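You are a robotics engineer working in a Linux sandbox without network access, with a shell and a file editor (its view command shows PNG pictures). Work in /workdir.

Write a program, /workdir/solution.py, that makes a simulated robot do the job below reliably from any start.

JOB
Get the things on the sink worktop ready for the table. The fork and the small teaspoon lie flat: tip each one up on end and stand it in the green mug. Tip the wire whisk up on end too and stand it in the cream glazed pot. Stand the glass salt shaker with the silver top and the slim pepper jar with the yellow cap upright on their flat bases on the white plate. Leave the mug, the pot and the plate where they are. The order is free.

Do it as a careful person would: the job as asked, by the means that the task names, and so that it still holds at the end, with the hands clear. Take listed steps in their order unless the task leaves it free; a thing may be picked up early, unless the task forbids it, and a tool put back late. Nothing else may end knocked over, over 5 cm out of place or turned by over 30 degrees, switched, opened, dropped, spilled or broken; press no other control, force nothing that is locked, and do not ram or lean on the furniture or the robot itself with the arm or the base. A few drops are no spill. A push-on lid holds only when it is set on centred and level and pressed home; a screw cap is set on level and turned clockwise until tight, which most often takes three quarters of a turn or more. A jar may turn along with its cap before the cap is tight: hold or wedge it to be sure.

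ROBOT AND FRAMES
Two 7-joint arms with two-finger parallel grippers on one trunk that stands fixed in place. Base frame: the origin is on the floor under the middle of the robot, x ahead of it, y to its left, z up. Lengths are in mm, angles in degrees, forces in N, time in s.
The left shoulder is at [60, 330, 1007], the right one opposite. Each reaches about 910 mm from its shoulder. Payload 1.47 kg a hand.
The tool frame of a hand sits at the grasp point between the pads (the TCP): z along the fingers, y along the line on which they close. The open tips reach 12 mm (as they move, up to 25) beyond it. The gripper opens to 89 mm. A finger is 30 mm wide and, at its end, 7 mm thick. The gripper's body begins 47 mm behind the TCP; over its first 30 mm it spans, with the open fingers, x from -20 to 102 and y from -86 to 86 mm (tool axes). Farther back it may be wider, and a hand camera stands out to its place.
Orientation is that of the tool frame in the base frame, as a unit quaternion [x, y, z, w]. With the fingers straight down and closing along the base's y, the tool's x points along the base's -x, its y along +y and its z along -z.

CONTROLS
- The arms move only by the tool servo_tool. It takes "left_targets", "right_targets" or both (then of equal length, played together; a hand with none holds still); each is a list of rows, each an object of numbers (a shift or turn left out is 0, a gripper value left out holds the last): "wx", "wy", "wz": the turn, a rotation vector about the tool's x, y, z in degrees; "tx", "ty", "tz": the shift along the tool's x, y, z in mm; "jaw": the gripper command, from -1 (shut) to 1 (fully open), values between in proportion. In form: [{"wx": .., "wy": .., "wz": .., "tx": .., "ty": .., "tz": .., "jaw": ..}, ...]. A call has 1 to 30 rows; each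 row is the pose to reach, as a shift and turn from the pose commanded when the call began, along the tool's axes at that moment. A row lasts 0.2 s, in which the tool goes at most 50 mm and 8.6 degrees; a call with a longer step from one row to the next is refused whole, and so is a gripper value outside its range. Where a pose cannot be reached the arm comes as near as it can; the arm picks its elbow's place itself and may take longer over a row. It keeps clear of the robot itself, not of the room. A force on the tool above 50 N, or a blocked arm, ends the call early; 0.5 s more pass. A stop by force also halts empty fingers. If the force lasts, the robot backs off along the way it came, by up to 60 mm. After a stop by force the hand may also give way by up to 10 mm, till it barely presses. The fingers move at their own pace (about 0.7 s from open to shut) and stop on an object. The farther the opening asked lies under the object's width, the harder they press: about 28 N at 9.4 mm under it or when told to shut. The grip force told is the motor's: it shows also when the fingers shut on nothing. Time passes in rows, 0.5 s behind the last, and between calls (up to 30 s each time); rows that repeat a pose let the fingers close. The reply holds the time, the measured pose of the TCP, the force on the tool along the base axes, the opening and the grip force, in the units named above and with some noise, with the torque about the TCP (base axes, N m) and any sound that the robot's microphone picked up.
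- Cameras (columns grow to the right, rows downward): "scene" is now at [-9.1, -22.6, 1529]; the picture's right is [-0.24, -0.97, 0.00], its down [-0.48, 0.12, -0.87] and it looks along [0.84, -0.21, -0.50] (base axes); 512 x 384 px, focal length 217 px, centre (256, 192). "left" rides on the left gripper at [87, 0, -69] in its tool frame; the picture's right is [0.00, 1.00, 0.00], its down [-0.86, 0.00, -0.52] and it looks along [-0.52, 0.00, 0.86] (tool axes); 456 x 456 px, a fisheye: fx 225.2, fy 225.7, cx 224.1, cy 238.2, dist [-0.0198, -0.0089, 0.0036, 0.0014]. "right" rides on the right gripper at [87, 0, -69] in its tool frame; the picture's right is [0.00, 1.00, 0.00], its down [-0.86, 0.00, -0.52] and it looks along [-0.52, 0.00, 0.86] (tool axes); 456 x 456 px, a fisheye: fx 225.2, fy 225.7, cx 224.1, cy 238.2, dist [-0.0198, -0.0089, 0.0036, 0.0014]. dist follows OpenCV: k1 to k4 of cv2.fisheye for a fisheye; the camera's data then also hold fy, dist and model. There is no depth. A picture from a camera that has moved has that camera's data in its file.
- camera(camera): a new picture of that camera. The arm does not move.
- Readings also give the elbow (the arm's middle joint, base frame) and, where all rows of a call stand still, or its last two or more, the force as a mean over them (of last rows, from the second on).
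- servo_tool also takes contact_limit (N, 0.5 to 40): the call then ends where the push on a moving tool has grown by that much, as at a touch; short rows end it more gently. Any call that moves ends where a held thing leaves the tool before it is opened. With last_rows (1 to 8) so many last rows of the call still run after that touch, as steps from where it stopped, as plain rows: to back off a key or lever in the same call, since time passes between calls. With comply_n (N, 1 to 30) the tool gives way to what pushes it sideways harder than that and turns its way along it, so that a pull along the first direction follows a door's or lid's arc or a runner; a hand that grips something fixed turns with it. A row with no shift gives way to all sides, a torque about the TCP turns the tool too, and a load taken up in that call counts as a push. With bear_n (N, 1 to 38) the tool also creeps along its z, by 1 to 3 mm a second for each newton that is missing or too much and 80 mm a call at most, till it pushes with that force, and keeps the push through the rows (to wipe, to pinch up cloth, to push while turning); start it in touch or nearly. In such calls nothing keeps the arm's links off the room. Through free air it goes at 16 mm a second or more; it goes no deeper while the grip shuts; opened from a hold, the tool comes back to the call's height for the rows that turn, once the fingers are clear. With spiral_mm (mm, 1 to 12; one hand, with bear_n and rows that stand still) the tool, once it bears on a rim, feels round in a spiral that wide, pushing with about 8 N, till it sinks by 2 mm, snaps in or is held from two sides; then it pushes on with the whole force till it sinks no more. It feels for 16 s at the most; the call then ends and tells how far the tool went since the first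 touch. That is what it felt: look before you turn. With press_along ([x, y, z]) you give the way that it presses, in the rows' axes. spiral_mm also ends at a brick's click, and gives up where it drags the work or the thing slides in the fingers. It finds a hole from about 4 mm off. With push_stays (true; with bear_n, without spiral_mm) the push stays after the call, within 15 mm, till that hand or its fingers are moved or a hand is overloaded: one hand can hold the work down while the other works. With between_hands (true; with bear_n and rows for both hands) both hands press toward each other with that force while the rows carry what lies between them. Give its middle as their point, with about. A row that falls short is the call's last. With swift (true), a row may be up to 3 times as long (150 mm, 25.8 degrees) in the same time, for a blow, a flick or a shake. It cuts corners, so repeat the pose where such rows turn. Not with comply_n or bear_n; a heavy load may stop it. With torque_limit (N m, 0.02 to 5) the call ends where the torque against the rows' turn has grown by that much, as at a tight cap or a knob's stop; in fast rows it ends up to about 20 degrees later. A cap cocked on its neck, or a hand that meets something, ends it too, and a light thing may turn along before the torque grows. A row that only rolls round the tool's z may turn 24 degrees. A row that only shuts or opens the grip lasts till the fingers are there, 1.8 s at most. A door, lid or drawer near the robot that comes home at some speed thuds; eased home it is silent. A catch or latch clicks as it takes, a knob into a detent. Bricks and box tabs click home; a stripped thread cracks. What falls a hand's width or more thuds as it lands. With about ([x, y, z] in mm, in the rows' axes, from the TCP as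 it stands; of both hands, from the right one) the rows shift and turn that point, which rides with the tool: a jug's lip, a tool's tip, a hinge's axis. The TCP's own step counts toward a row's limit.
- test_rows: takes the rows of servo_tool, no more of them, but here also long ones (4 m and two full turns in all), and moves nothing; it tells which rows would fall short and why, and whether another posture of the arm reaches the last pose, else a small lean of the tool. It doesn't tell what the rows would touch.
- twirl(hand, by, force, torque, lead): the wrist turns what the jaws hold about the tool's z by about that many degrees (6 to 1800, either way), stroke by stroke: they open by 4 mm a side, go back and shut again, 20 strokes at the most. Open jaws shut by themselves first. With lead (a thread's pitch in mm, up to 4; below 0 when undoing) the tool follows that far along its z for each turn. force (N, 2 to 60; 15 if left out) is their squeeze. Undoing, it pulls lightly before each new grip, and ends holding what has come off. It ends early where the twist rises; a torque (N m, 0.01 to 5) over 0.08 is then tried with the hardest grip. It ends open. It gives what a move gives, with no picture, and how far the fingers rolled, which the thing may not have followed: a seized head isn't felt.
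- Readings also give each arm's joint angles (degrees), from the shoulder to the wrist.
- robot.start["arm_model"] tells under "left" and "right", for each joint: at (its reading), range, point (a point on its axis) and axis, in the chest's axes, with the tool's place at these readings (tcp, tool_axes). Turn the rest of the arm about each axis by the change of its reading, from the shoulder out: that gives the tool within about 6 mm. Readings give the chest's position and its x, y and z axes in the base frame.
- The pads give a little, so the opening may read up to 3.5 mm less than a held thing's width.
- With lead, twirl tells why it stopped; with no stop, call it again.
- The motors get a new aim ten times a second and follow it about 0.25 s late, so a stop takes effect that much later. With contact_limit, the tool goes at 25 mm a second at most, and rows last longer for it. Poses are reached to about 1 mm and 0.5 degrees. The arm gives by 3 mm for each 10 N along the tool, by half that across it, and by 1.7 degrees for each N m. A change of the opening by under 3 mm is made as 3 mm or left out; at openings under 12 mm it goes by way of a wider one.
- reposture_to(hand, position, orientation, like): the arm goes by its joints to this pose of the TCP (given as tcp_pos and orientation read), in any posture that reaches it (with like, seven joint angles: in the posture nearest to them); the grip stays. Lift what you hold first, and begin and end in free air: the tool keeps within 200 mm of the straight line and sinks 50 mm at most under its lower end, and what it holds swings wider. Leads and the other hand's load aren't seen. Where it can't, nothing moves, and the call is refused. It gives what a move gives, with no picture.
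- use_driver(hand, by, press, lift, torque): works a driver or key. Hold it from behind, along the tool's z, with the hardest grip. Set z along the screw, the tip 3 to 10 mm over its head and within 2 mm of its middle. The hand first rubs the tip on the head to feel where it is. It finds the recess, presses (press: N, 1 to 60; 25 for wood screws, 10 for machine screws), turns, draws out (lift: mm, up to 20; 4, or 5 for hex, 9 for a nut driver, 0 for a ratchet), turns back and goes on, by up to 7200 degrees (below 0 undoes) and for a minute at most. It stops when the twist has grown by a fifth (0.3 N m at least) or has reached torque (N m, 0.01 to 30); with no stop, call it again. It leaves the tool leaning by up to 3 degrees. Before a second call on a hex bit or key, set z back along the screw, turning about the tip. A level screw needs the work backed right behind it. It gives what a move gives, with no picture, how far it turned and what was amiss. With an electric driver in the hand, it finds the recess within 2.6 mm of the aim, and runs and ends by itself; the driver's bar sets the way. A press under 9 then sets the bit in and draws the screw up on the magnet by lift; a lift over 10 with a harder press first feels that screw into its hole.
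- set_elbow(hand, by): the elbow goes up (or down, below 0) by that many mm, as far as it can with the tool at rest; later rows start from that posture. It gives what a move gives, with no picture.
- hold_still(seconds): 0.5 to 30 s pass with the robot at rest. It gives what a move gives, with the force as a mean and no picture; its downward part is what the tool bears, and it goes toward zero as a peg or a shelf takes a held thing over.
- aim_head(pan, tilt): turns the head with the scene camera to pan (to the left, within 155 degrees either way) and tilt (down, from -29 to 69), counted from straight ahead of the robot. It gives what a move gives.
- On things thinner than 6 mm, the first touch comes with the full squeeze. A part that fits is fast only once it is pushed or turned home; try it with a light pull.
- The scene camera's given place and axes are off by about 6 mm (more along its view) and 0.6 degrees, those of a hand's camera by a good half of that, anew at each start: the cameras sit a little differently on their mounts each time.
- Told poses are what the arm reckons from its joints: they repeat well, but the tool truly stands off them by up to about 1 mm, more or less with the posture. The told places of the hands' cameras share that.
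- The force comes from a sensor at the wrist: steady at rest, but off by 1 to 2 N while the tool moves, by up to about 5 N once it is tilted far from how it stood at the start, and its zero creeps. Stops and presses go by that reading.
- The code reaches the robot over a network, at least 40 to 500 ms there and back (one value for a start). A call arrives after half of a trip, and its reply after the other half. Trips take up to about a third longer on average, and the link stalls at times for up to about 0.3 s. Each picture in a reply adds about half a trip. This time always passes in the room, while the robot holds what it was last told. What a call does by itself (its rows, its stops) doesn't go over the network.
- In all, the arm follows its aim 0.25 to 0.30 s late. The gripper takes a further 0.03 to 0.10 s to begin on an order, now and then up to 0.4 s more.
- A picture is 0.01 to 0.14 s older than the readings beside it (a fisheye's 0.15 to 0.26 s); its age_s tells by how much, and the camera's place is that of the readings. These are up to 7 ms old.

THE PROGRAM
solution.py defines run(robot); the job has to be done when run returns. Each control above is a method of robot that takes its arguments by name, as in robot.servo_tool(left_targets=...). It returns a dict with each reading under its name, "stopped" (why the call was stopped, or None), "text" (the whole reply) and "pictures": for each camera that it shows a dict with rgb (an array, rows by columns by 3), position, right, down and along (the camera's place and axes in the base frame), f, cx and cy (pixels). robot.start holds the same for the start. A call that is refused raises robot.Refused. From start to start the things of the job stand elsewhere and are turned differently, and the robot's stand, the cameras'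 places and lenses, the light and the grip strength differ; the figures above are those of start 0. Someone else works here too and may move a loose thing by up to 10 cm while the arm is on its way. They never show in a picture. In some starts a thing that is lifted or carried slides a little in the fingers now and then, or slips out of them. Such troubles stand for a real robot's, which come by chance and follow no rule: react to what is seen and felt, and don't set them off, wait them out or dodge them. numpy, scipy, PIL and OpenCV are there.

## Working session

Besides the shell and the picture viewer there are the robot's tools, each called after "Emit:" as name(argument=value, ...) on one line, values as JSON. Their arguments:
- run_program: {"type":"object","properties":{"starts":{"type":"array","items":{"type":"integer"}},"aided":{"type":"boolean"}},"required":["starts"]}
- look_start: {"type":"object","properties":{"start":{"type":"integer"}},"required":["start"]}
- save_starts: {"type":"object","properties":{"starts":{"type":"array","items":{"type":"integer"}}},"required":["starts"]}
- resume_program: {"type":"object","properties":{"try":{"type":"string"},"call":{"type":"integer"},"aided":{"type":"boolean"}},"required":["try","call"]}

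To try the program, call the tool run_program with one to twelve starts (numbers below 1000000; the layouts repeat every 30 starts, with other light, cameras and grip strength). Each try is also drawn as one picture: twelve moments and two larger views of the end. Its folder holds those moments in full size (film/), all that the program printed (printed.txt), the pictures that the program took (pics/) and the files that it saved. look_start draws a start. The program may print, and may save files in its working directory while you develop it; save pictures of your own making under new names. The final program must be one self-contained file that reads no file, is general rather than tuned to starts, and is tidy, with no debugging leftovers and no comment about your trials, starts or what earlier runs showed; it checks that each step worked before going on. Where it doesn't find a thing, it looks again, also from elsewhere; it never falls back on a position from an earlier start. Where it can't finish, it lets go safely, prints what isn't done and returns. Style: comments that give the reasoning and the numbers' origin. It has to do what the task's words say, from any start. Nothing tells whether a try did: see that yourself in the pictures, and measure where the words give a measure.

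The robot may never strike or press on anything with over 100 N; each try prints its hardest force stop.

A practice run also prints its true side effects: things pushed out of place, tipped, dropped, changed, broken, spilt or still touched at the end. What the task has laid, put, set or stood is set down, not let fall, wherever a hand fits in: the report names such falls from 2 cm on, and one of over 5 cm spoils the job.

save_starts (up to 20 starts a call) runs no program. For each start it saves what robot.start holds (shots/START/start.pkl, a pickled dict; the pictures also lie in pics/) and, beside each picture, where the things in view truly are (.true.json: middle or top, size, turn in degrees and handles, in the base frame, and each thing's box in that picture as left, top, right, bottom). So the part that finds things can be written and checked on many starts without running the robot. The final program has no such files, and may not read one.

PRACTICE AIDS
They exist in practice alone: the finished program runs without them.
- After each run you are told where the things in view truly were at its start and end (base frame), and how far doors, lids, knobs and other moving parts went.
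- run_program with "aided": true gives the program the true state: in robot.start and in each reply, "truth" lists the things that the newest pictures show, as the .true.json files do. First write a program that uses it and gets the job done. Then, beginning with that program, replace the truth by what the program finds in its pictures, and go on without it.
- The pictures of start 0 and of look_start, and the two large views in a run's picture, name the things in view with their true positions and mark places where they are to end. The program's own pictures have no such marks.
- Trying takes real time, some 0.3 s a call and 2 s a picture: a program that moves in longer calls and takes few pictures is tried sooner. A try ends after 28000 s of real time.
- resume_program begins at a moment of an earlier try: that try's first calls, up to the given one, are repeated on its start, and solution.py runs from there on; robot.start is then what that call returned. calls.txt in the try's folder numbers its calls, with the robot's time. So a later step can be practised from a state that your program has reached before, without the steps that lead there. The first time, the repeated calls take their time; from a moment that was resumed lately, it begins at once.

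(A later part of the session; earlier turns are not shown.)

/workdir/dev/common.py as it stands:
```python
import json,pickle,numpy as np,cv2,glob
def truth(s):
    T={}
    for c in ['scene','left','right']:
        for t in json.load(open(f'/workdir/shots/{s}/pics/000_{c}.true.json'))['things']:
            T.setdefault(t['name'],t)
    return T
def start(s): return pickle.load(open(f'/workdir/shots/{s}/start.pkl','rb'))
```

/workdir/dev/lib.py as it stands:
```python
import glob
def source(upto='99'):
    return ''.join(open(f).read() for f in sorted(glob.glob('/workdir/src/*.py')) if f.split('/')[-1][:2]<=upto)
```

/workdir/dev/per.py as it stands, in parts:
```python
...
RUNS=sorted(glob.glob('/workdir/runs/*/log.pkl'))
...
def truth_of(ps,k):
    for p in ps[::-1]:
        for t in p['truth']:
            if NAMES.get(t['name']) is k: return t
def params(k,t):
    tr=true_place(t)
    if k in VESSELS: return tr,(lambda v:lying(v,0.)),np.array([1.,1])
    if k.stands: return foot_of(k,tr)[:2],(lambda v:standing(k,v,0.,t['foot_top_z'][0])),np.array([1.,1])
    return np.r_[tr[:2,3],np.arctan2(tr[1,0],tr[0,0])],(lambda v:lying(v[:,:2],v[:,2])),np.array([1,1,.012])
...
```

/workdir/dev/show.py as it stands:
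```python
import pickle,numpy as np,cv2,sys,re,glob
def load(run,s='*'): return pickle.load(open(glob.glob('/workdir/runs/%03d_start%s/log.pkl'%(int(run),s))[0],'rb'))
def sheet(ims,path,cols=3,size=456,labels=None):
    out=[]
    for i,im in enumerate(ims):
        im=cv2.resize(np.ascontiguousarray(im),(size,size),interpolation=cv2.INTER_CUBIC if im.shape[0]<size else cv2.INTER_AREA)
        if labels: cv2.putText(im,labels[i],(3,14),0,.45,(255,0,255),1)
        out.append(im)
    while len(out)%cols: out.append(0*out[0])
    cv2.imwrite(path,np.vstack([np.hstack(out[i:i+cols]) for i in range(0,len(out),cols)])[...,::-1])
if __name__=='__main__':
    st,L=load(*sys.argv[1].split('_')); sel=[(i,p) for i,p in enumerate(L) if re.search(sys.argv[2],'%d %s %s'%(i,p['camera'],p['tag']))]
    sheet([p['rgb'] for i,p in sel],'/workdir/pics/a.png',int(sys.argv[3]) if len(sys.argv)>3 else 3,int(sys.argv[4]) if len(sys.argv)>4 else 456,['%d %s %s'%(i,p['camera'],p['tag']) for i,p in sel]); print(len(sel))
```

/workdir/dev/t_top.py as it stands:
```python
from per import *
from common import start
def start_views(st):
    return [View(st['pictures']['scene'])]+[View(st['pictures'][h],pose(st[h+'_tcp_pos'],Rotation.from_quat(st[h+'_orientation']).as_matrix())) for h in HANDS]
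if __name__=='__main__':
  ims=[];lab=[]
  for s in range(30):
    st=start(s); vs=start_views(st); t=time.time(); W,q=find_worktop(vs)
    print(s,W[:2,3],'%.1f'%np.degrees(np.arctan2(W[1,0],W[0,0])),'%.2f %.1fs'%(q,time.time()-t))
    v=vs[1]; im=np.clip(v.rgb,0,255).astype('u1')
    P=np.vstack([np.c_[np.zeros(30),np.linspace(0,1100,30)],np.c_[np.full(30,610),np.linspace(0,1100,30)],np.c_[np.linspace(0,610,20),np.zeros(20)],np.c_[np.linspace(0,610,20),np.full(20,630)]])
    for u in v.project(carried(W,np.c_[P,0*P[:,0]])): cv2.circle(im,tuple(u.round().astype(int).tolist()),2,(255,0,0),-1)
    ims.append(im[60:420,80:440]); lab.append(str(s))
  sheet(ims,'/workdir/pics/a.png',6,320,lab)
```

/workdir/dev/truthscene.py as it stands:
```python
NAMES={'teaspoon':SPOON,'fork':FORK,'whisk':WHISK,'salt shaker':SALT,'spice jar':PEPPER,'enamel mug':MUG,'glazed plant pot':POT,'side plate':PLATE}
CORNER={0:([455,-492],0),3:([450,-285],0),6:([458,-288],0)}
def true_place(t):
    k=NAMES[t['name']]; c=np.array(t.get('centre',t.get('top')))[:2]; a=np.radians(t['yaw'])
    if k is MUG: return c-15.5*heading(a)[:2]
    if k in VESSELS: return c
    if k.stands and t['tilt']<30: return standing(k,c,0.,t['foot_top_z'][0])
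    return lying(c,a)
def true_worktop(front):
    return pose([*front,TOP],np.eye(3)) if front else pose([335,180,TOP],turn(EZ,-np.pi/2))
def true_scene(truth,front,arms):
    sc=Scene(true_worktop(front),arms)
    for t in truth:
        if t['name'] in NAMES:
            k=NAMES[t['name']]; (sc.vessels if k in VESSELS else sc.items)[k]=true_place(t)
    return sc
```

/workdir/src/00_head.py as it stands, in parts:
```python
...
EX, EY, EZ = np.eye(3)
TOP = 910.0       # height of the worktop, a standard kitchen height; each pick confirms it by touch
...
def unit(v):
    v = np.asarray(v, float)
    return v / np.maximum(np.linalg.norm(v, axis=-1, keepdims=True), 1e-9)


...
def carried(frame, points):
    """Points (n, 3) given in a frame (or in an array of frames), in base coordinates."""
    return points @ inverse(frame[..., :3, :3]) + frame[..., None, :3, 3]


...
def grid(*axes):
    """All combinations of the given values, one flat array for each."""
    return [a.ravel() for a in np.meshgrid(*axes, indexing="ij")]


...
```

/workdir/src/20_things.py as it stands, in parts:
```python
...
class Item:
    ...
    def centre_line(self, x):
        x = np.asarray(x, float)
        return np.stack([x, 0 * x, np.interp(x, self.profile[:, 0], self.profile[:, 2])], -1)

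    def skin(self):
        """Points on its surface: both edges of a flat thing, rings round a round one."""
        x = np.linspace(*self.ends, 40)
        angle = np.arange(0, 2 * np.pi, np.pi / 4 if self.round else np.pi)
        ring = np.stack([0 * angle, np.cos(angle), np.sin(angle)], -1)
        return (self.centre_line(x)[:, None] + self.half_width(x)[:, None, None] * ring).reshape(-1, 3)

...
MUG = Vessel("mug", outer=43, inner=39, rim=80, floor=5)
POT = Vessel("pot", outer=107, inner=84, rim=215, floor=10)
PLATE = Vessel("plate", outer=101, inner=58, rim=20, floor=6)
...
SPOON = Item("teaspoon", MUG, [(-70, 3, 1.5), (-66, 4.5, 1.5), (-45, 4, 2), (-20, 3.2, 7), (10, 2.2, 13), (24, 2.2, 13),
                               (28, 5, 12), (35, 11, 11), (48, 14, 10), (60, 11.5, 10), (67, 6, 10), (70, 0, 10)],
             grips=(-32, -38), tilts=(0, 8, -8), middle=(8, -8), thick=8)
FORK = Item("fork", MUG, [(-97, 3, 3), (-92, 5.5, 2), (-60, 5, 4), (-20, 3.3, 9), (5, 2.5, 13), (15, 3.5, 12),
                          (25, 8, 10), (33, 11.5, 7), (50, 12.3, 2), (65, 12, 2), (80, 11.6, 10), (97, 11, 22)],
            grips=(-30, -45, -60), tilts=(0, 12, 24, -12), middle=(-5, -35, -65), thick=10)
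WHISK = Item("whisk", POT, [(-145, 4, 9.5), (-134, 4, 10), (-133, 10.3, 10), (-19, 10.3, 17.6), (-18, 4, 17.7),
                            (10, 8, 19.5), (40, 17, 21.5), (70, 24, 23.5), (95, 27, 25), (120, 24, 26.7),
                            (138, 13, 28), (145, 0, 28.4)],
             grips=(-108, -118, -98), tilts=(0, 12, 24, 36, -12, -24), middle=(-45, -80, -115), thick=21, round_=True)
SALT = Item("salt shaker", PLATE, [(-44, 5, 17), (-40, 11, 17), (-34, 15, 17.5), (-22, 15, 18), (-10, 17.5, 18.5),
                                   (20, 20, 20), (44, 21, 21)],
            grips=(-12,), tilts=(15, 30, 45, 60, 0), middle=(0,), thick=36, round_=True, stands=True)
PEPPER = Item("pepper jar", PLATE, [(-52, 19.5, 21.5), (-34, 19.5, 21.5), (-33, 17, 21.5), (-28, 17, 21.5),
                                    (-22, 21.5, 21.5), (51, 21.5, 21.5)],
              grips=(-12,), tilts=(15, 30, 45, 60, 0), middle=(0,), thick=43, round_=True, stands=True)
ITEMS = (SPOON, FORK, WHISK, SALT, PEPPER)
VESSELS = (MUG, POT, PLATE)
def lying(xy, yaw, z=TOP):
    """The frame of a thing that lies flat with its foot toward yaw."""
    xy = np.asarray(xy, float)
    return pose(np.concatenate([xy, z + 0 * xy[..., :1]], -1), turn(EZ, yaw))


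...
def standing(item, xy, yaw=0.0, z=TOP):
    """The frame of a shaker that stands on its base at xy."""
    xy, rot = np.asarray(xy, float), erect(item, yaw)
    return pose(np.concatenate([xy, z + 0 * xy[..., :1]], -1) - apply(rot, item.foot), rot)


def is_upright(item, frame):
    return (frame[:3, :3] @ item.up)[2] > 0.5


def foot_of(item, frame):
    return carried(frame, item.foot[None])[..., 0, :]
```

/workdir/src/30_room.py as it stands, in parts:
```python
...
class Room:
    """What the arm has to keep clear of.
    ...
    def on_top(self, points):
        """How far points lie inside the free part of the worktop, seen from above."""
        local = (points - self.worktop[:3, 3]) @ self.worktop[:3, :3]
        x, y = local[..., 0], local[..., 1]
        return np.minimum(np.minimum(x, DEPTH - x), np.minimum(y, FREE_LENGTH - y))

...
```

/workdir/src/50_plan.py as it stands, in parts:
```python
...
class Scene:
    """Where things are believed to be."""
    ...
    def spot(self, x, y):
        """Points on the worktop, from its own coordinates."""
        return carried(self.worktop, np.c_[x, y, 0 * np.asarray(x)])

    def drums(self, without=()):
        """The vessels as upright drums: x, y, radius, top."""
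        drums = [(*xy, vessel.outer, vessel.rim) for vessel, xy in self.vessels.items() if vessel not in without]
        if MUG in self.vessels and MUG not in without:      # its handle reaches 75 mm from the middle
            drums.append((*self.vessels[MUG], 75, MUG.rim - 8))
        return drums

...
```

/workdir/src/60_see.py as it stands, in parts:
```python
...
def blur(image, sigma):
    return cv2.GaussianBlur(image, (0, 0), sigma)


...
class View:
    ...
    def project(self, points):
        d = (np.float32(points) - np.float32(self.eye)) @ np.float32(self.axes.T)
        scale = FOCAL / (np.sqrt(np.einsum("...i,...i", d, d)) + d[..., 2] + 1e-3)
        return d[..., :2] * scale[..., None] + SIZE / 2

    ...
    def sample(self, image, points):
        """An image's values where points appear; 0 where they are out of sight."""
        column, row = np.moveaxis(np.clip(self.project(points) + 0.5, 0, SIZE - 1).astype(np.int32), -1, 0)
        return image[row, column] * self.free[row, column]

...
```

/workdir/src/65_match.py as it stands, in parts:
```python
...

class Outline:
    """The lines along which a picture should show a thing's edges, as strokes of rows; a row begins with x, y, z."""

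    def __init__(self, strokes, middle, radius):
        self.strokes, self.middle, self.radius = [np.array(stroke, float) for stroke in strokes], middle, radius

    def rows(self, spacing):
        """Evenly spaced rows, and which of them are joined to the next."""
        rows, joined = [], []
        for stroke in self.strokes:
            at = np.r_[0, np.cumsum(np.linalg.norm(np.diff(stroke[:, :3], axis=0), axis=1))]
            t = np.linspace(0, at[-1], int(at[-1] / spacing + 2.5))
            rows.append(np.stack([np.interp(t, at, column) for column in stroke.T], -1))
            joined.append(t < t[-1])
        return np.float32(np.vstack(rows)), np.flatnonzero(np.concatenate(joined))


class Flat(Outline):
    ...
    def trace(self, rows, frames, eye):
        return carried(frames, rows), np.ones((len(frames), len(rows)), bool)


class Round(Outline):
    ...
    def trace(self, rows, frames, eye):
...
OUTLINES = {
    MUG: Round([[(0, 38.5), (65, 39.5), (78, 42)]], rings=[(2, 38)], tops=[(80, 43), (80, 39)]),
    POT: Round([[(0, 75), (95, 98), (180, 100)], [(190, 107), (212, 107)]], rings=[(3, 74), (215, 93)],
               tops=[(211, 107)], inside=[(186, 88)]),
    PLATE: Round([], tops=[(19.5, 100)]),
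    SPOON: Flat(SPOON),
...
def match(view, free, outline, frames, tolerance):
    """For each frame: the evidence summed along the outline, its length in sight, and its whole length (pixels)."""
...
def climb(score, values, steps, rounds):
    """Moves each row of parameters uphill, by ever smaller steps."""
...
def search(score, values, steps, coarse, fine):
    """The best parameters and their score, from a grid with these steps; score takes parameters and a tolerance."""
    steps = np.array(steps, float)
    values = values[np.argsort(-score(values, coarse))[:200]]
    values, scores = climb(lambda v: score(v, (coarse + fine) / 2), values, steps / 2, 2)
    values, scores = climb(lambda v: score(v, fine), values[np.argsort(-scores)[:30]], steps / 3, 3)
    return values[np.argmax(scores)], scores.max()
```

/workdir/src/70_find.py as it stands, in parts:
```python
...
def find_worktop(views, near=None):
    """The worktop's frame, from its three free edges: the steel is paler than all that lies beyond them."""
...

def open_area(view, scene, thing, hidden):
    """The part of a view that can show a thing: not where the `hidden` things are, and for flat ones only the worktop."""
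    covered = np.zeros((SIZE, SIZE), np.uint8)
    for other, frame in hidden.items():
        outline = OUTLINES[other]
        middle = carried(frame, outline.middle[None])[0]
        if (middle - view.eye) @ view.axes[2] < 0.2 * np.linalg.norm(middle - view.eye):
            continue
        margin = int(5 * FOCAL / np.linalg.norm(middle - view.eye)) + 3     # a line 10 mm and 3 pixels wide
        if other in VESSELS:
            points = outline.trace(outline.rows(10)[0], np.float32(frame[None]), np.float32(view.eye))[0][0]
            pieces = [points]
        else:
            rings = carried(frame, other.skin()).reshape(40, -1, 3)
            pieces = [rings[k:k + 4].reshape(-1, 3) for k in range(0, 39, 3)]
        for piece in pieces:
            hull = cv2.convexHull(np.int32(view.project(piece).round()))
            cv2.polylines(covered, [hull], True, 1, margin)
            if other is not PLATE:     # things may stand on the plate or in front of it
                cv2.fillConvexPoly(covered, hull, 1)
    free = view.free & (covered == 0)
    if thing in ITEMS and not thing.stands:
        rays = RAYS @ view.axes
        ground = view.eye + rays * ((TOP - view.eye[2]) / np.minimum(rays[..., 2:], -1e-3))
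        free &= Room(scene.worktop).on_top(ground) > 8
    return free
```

View /workdir/pics/a.png

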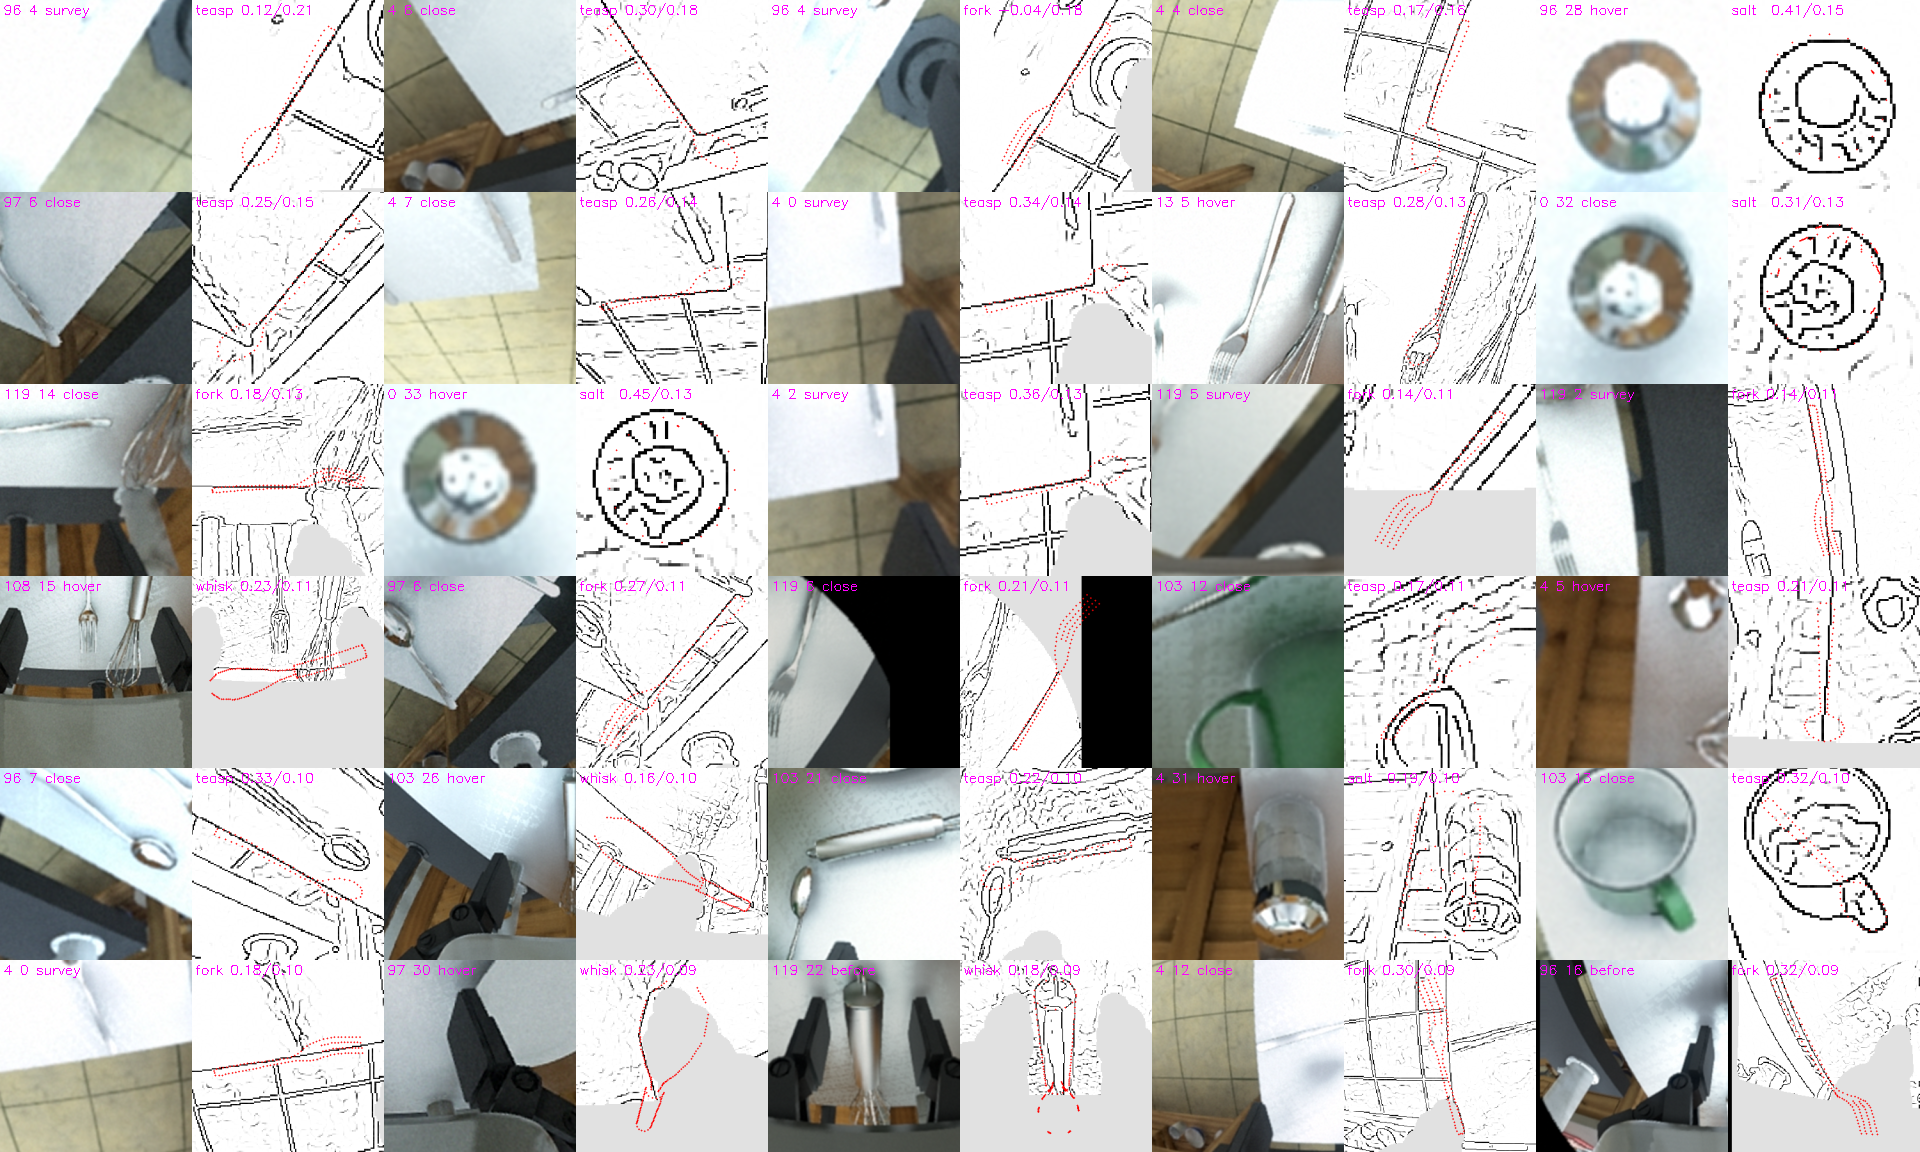

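View /workdir/pics/b.png

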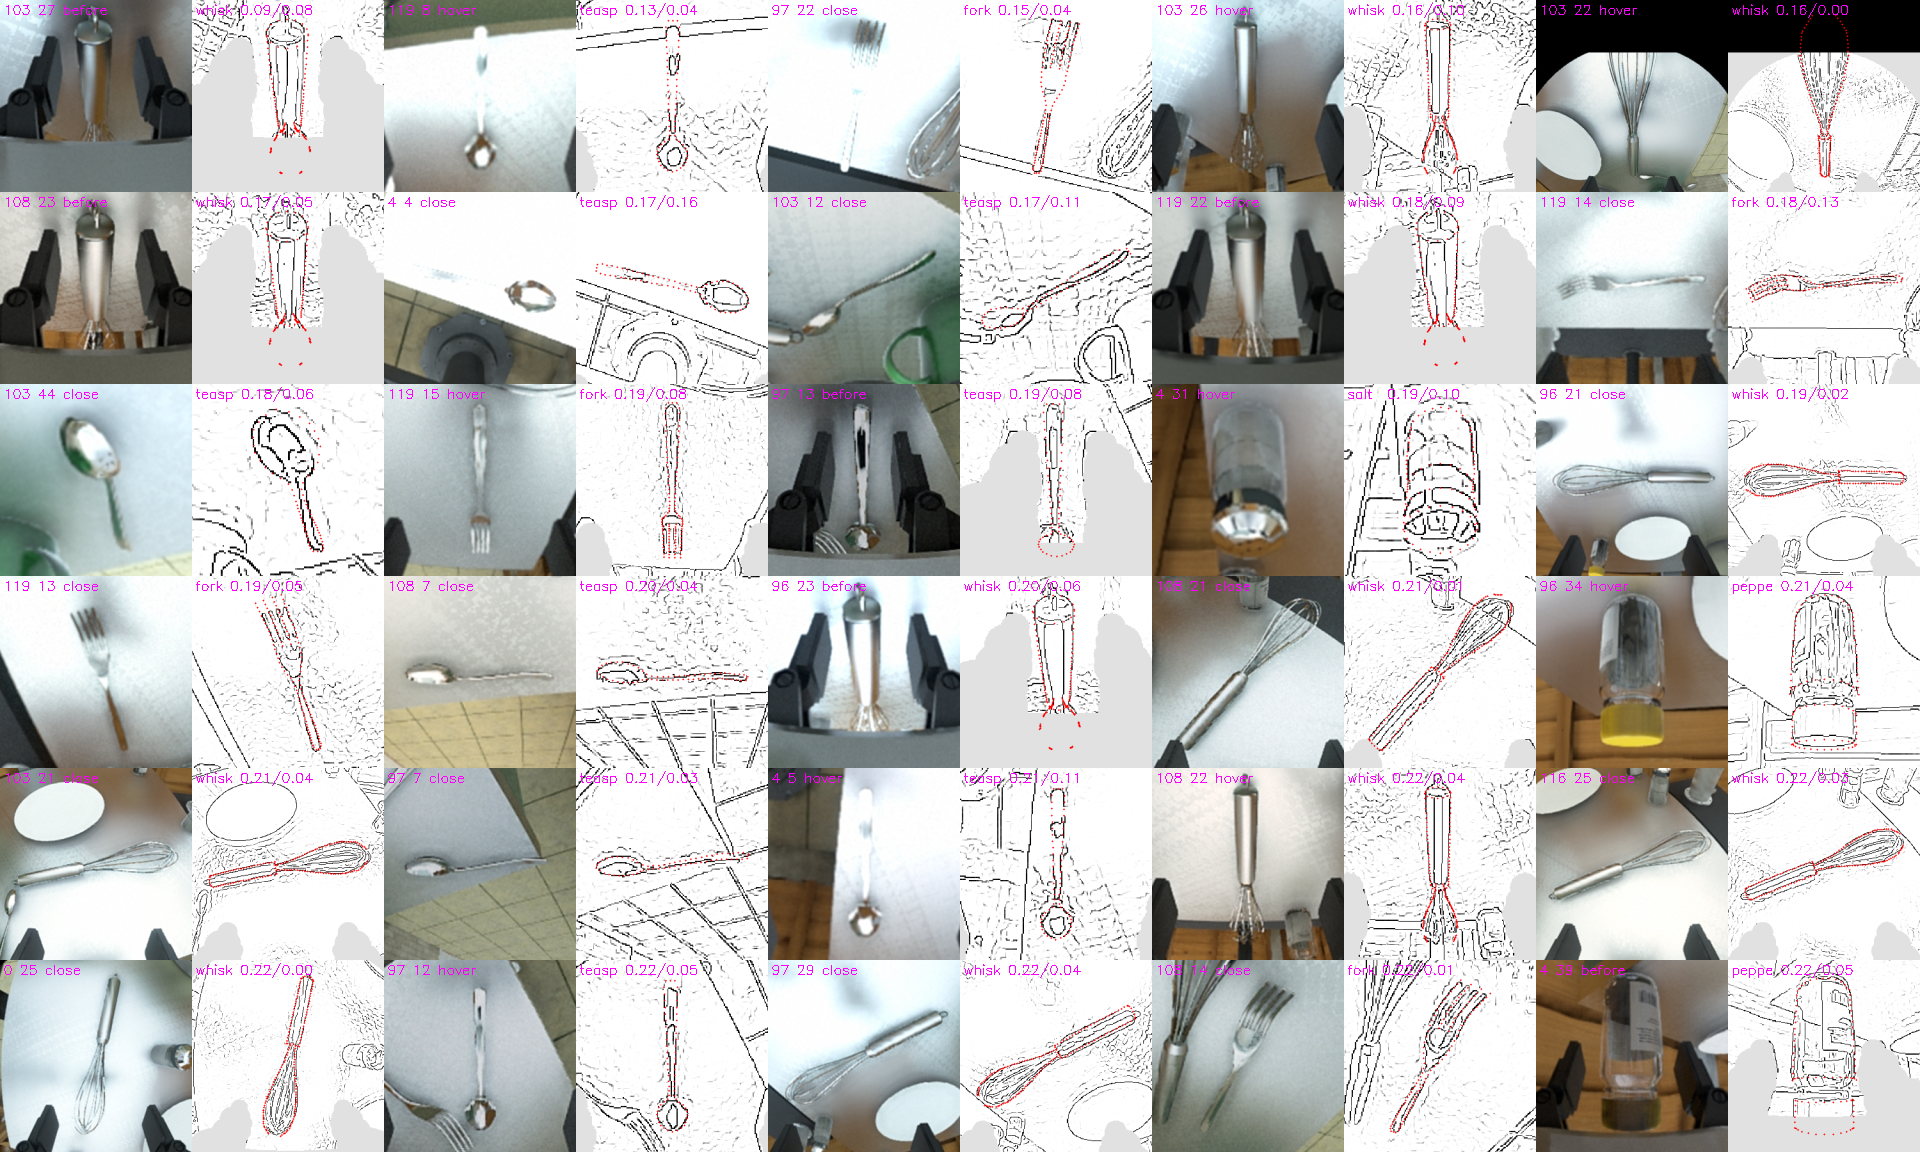

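```bash
cd /workdir; python3 - <<'E'
s=open('src/70_find.py').read()
s=s[:s.index('\n\ndef open_area')]
s+='''

def open_area(view, known, worktop=None):
    """The part of a view that the `known` things leave free; with `worktop`, only what shows its flat top."""
    covered = np.zeros((SIZE, SIZE), np.uint8)
    for thing, frame in known.items():
        outline = OUTLINES[thing]
        to = carried(frame, outline.middle[None])[0] - view.eye
        if unit(to) @ view.axes[2] < 0.2:
            continue
        if thing in VESSELS:
            pieces = outline.trace(outline.rows(10)[0], np.float32(frame[None]), np.float32(view.eye))[0]
        else:
            rings = carried(frame, thing.skin()).reshape(40, -1, 3)
            pieces = [rings[k:k + 4].reshape(-1, 3) for k in range(0, 39, 3)]
        for piece in pieces:
            hull = cv2.convexHull(np.int32(view.project(piece).round()))
            cv2.polylines(covered, [hull], True, 1, int(6 * FOCAL / np.linalg.norm(to)) + 3)    # 6 mm to each side
            if thing is not PLATE:     # things may be on the plate or in front of it
                cv2.fillConvexPoly(covered, hull, 1)
    free = view.free & (covered == 0)
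    if worktop is not None:    # the worktop's long straight edge would pass for a handle
        rays = RAYS @ view.axes
        free &= Room(worktop).on_top(view.eye + rays * (TOP - view.eye[2]) / np.minimum(rays[..., 2:], -1e-3)) > 14
    return free


class Rating:
    """How well some views show a thing in given frames, leaving out what the `known` things cover."""

    def __init__(self, scene, thing, views, known, outline=None):
        self.thing, self.views, self.outline = thing, views, outline or OUTLINES[thing]
        flat = thing in (SPOON, FORK, WHISK) and outline is None
        self.free = [open_area(view, known, scene.worktop if flat else None) for view in views]

    def sums(self, frames, tolerance):
        """The mean evidence along the outline, and the share of it in sight, each summed over the views."""
        total = np.zeros((2, len(frames)))
        for view, free in zip(self.views, self.free):
            evidence, seen, whole = match(view, free, self.outline, frames, tolerance)
            if self.thing in (SALT, PEPPER):
                yellow = view.sample(view.yellow, carried(frames, self.thing.centre_line([self.thing.ends[0] + 8])))[:, 0]
                evidence = evidence + seen * (0.12 * (yellow - 0.5) if self.thing is PEPPER else -0.3 * yellow)
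            # An outline of few pixels says less, since it fits by chance more easily.
            total += np.array([evidence, seen]) / np.maximum(whole, 200)
        return total

    def score(self, frames, tolerance):
        return self.sums(frames, tolerance)[0]

    def quality(self, frame):
        """The evidence for each unit of outline in sight, and how much is in sight (1 for one full view)."""
        evidence, seen = self.sums(frame[None], FINE)[:, 0]
        return evidence / max(seen, 0.8), seen


def resting(scene, thing, values):
    """Frames on the worktop or the plate, from rows of x, y and, for a thing that lies, its yaw."""
    if thing in VESSELS:
        return lying(values, 0.0)
    z = scene.ground(values[:, :2])[:, None]
    return lying(values[:, :2], values[:, 2], z) if values.shape[1] == 3 else standing(thing, values, 0.0, z)


def values_of(thing, frame):
    if thing in VESSELS:
        return frame[:2, 3]
    return foot_of(thing, frame)[:2] if is_upright(thing, frame) else np.r_[frame[:2, 3], np.arctan2(frame[1, 0], frame[0, 0])]


def settle(scene, rating, frame):
    """The best frame within about 10 mm of a given one."""
    values = values_of(rating.thing, frame)
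    steps = np.array([4, 4, 0.04])[:len(values)]
    best = climb(lambda v: rating.score(resting(scene, rating.thing, v), FINE), values[None], steps, 5)[0]
    return resting(scene, rating.thing, best)[0]


def seek(scene, rating, around, reach):
    """The best frame for a thing at rest within `reach` of a point."""
    thing, span = rating.thing, np.arange(0, 700, 9.0)
    spots = scene.spot(*grid(span, span))
    spots = spots[(Room(scene.worktop).on_top(spots) > 0) & (np.linalg.norm(spots[:, :2] - around, axis=1) < reach), :2]
    index, yaw = grid(np.arange(len(spots)), np.radians(np.arange(0, 360, 9)))
    found = []
    for values in [spots] * (thing not in (SPOON, FORK, WHISK)) + [np.c_[spots[index], yaw]] * (thing in ITEMS):
        best, score = search(lambda v, tolerance: rating.score(resting(scene, thing, v), tolerance),
                             values, (9, 9, 0.16)[:values.shape[1]], 5.5, FINE)
        found.append((score, resting(scene, thing, best[None])[0]))
    return max(found, key=lambda entry: entry[0])[1]
'''
open('src/70_find.py','w').write(s)
s=open('src/65_match.py').read()
s=s.replace('''class Outline:
''','''FINE = 2.0     # mm by which an edge may lie off its place: about the error of the outlines and of a camera's mount


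class Outline:
''',1)
open('src/65_match.py','w').write(s)
s=open('src/50_plan.py').read()
s=s.replace('''    def drums(self, without=()):
''','''    def ground(self, xy):
        """The height on which a thing rests: the worktop, or the plate with its rising rim."""
        out = np.linalg.norm(xy - self.vessels.get(PLATE, np.inf), axis=-1)
        return np.interp(out, [PLATE.inner, PLATE.outer], [PLATE.floor, PLATE.rim], right=TOP)

    def drums(self, without=()):
''',1)
open('src/50_plan.py','w').write(s)
E
cd dev; cat > t_ves.py <<'E'
from per import *
from t_top import start_views
for r in RUNS[int(sys.argv[1])::2]:
    if '009' in r: continue
    st,L=pickle.load(open(r,'rb')); W0=find_worktop(start_views(st))[0]
    ps=[p for p in L if p['tag']=='survey'][:4]; vs=[view(p) for p in ps]
    W,q=find_worktop(vs,W0); print(r[14:-8],W0[:2,3],W[:2,3],'%.2f'%q)
    sc=Scene(W,{}); known={}
    for k in (POT,MUG,PLATE,PEPPER,WHISK,SALT,FORK,SPOON):
        t=time.time(); ra=Rating(sc,k,vs,known); f=seek(sc,ra,W[:2,3],2000); known[k]=f; tr=truth_of(ps,k)
        if k in VESSELS: sc.vessels[k]=f[:2,3]
        v=values_of(k,f); e=v-params(k,tr)[0] if len(v)==len(params(k,tr)[0]) else v
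        if len(e)==3: e[2]=np.degrees((e[2]+np.pi)%(2*np.pi)-np.pi)
        t=time.time()-t
        ra2=Rating(sc,k,vs,{**known,**{o:(true_place(truth_of(ps,o))) for o in ITEMS}}); f2=seek(sc,ra2,W[:2,3],2000)
        print('   %-12s q %.2f seen %.1f  false %.2f %.1f  %.1fs'%(k.name,*ra.quality(f),*ra2.quality(f2),t),e.round())
E
export OMP_NUM_THREADS=1; time (python3 t_ves.py 0 >o0 & python3 t_ves.py 1 >o1; wait); cat o0 o1
```

```text
013_start13 [362.17 183.07] [356.54 183.39] 0.32
   pot          q 0.04 seen 1.9  false 0.01 0.0  1.4s [2. 1.]
   mug          q 0.14 seen 2.4  false 0.02 0.1  0.5s [ 1. -1.]
   plate        q 0.16 seen 3.8  false 0.03 0.6  0.3s [ 4. -1.]
   pepper jar   q 0.10 seen 2.3  false 0.10 0.9  4.6s [-2.  1.]
   whisk        q 0.24 seen 2.5  false 0.02 0.1  5.5s [ 3. -1.  2.]
   salt shaker  q 0.11 seen 2.6  false 0.14 1.0  4.4s [-0. -3.]
   fork         q 0.15 seen 2.4  false 0.04 0.3  2.9s [-2. -1.  0.]
   teaspoon     q 0.20 seen 1.7  false 0.04 0.2  2.0s [ 1. -2.  1.]
017_start4 [357.48 196.55] [361.97 187.58] 0.28
   pot          q 0.15 seen 1.4  false 0.00 0.0  1.4s [-3. -3.]
   mug          q 0.21 seen 3.7  false 0.03 0.1  0.4s [-3. -5.]
   plate        q 0.24 seen 3.5  false 0.00 0.0  0.2s [-2. -2.]
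   pepper jar   q 0.38 seen 1.0  false 0.04 0.1  4.5s [-1.  1.]
   whisk        q 0.15 seen 3.4  false 0.03 0.0  5.5s [-6.  1.  0.]
   salt shaker  q 0.13 seen 0.7  false 0.12 0.5  3.9s [141. 237.]
   fork         q 0.24 seen 0.8  false 0.01 0.1  2.9s [-2. -8. -1.]
   teaspoon     q 0.19 seen 0.9  false 0.03 0.2  1.8s [-3.  2. -1.]
018_start108 [309.96 187.89] [311.27 179.59] 0.30
   pot          q 0.15 seen 2.0  false 0.00 0.0  1.4s [-2. -2.]
   mug          q 0.18 seen 2.5  false 0.01 0.0  0.4s [-0. -3.]
   plate        q 0.24 seen 3.9  false 0.03 0.3  0.3s [ 1. -5.]
   pepper jar   q 0.26 seen 2.5  false 0.10 0.3  4.6s [-1. -4.]
   whisk        q 0.23 seen 1.8  false 0.03 0.1  5.5s [-7. -3.  0.]
   salt shaker  q 0.06 seen 0.2  false 0.07 0.2  4.4s [324. -44. -88.]
   fork         q 0.10 seen 1.6  false 0.04 0.1  2.8s [ 0. -5. -1.]
   teaspoon     q 0.11 seen 2.4  false 0.06 0.1  1.8s [-0. -3. -2.]
018_start119 [303.85 186.06] [315.48 180.87] 0.26
   pot          q 0.14 seen 1.4  false 0.11 0.2  1.3s [ 8. -3.]
   mug          q 0.18 seen 4.0  false 0.04 0.1  0.5s [ 2. -2.]
   plate        q 0.22 seen 3.4  false -0.04 0.3  0.2s [4. 1.]
   pepper jar   q 0.38 seen 1.0  false 0.05 0.1  4.6s [3. 0.]
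   whisk        q 0.08 seen 3.4  false 0.04 0.1  5.5s [-0.  3.  2.]
   salt shaker  q 0.07 seen 2.7  false 0.05 0.2  4.3s [ 3. -1.]
   fork         q 0.12 seen 2.3  false 0.05 0.1  2.9s [ 5. -0. -0.]
   teaspoon     q 0.18 seen 1.2  false 0.07 0.2  1.9s [ 3. -6. -0.]
018_start97 [357.4  181.67] [360.27 182.54] 0.31
   pot          q 0.14 seen 1.9  false 0.00 0.0  1.3s [2. 1.]
   mug          q 0.20 seen 3.3  false -0.00 0.1  0.4s [ 0. -4.]
   plate        q 0.23 seen 3.8  false 0.20 0.8  0.3s [ 3. -5.]
   pepper jar   q 0.16 seen 1.9  false 0.05 0.4  4.5s [7. 6.]
   whisk        q 0.20 seen 2.9  false 0.01 0.1  5.7s [-1. -3.  2.]
   salt shaker  q 0.09 seen 0.5  false 0.09 0.5  4.5s [806. 131.  85.]
   fork         q 0.09 seen 1.3  false 0.04 0.1  2.9s [-3. -7.  1.]
   teaspoon     q 0.26 seen 0.9  false 0.05 0.2  1.8s [-2. -5.  0.]
013_start0 [ 459.97 -488.74] [ 461.21 -488.94] 0.31
   pot          q 0.19 seen 2.1  false 0.00 0.0  1.4s [-1. -6.]
   mug          q 0.27 seen 2.0  false 0.05 0.2  0.5s [ 3. -7.]
   plate        q 0.42 seen 3.4  false 0.00 0.6  0.3s [-3. -5.]
   pepper jar   q 0.26 seen 1.4  false 0.07 0.2  4.5s [-4. -3.]
   whisk        q 0.19 seen 3.3  false 0.04 0.1  5.5s [-3. -8.  0.]
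   salt shaker  q 0.23 seen 3.5  false 0.06 0.6  4.2s [-1. -5.]
   fork         q 0.01 seen 2.5  false 0.02 0.0  2.7s [-1. -6.  0.]
   teaspoon     q 0.17 seen 1.6  false 0.03 0.0  1.9s [-0. -6. -1.]
013_start4 [357.48 196.55] [359.28 187.5 ] 0.28
   pot          q 0.17 seen 1.4  false 0.00 0.0  1.4s [-2. -2.]
   mug          q 0.20 seen 3.7  false 0.02 0.1  0.5s [-3. -4.]
   plate        q 0.25 seen 3.5  false -0.01 0.0  0.3s [-2. -2.]
   pepper jar   q 0.41 seen 1.0  false 0.06 0.8  4.6s [-0.  1.]
   whisk        q 0.17 seen 3.3  false 0.02 0.0  5.6s [-9.  0.  0.]
   salt shaker  q 0.12 seen 1.1  false 0.16 0.6  3.8s [446. 162.  -3.]
   fork         q 0.18 seen 1.1  false 0.01 0.0  2.8s [ -0. -15.  -1.]
   teaspoon     q 0.22 seen 1.0  false 0.02 0.1  1.8s [-4.  2. -1.]
018_start103 [351.37 185.48] [363.12 188.56] 0.29
   pot          q 0.10 seen 1.9  false 0.00 0.0  1.4s [-1. -1.]
   mug          q 0.10 seen 2.4  false 0.03 0.1  0.5s [0. 0.]
   plate        q 0.28 seen 3.8  false 0.00 0.0  0.3s [ 0. -2.]
   pepper jar   q 0.12 seen 2.3  false 0.01 0.8  4.8s [ 1. -1.]
   whisk        q 0.23 seen 2.5  false 0.03 0.1  5.5s [0. 1. 1.]
   salt shaker  q 0.08 seen 2.6  false 0.12 1.0  4.6s [-0. -2.]
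   fork         q 0.04 seen 2.4  false 0.06 0.2  2.8s [-9. -0. -0.]
   teaspoon     q 0.11 seen 1.7  false 0.06 0.1  2.0s [0. 1. 1.]
018_start116 [356.31 186.38] [361.32 183.3 ] 0.30
   pot          q 0.06 seen 1.7  false 0.03 0.1  1.3s [1. 2.]
   mug          q 0.20 seen 3.5  false 0.01 0.1  0.5s [-0. -0.]
   plate        q 0.43 seen 3.3  false 0.00 0.0  0.3s [ 1. -1.]
   pepper jar   q 0.26 seen 1.9  false 0.06 1.0  4.7s [-2. -2.]
   whisk        q 0.15 seen 3.3  false 0.02 0.1  5.6s [3. 1. 2.]
   salt shaker  q 0.14 seen 2.7  false 0.08 1.2  4.4s [ 0. -1.]
   fork         q 0.08 seen 1.5  false 0.03 0.0  2.9s [-5. -4. -1.]
   teaspoon     q 0.13 seen 3.1  false 0.04 0.1  1.8s [ 2. -3. -1.]
018_start96 [ 455.18 -290.48] [ 464.39 -291.91] 0.36
   pot          q 0.16 seen 2.1  false 0.00 0.0  1.4s [ 4. -4.]
   mug          q 0.29 seen 1.2  false 0.02 0.1  0.5s [ 2. -3.]
   plate        q 0.37 seen 4.0  false 0.02 0.2  0.3s [ 3. -3.]
   pepper jar   q 0.23 seen 2.9  false 0.08 1.3  4.5s [ 3. -2.]
   whisk        q 0.16 seen 3.3  false 0.02 0.1  5.5s [ 2. -3.  0.]
   salt shaker  q 0.27 seen 2.6  false 0.13 1.5  4.3s [ 2. -1.]
   fork         q 0.02 seen 1.6  false 0.04 0.2  2.9s [-85.  29.  22.]
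   teaspoon     q 0.03 seen 0.4  false 0.03 0.4  1.8s [  9. 275.  42.]
real	3m37.212s
user	7m6.878s
sys	0m1.052s
```

```bash
cd /workdir/dev; cat > t_edge.py <<'E'
from per import *
from t_top import start_views
off=np.arange(-30,31,1.)
for r in RUNS:
    if '009' in r: continue
    st,L=pickle.load(open(r,'rb')); W0=find_worktop(start_views(st))[0]
    vs=[view(p) for p in L if p['tag'].startswith(('survey','close'))][:10]
    W,q=find_worktop(vs[:4],W0)
    res=[]
    for name,P,n,T in (('front',np.c_[np.zeros(30),np.linspace(20,600,30)],EX,EY),('back',np.c_[np.full(30,610),np.linspace(20,600,30)],EX,EY),('end',np.c_[np.linspace(20,590,30),np.zeros(30)],EY,EX)):
        per=[]
        for v in vs:
            Q=np.c_[P,0*P[:,0]][None]+off[:,None,None]*n; w=carried(W,Q.reshape(-1,3)).reshape(Q.shape)
            u=v.project(w); t=v.project(w+W[:3,:3]@T)-u; col,row=np.moveaxis(np.clip(u+.5,0,SIZE-1).astype(int),-1,0)
            dd=(np.arctan2(t[...,1],t[...,0])*BINS/np.pi+2*BINS+.5).astype(int)%BINS
            f=v.free[row,col]&(np.linalg.norm(w-v.eye,axis=-1)<480)
            if f[30].sum()>6:
                e=(blur(v.edges,1.)[row,col,dd]*f).sum(1)/np.maximum(f.sum(1),1)
                if e.max()>.12: per.append(int(off[e.argmax()]))
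        res.append('%s %s'%(name,per))
    print(r[14:-8],W[:2,3],*res)
E
python3 t_edge.py
```

```text
013_start0 [ 461.21 -488.94] front [-2, -5, -6, -1, -6, -3, 2, -4] back [1] end [-1, -1, -22, -1, 0]
013_start13 [356.54 183.39] front [-3, -5, 1, -4, -4, 0] back [4, 0, 2, -1] end [3, -2, 0, 6, 6, -2, 1]
013_start4 [359.28 187.5 ] front [-3, -3, -26, -4, -4, -4, 0, -23] back [1, 5] end [-2, 6, 3, 6]
017_start4 [361.97 187.58] front [-4, -4, -2, -2, -5, -8, -7, -7] back [2, 4] end [-4, 4, 1, 1, -4, -1]
018_start103 [363.12 188.56] front [-3, -6, 2, 2, -6, -18, -6, -5] back [4, 6] end [-2, 3, -22, 3, -3]
018_start108 [311.27 179.59] front [-3, -5, -6, -9, -7, -20] back [2, 0, -4] end [-2, -4, -5, -2, -7, -4]
018_start116 [361.32 183.3 ] front [-3, -6, -12, -6, -5, -4, -4, -26] back [3, 5] end [-1, -4, -1, -2, -1]
018_start119 [315.48 180.87] front [-1, -5, -6, -29, -4, -23] back [2, 30] end [-1, -4, -4, -6, -6, 3, -5, -7]
018_start96 [ 464.39 -291.91] front [-4, -2, -5, -2, -8, -8, -7, -4] back [] end [-1, 6, 2, 1, -2]
018_start97 [360.27 182.54] front [0, -2, -6, 0, -2, -3, 0, -5] back [-5, -1] end [-2, 7, 5, 3, -3, -4, -1]
```

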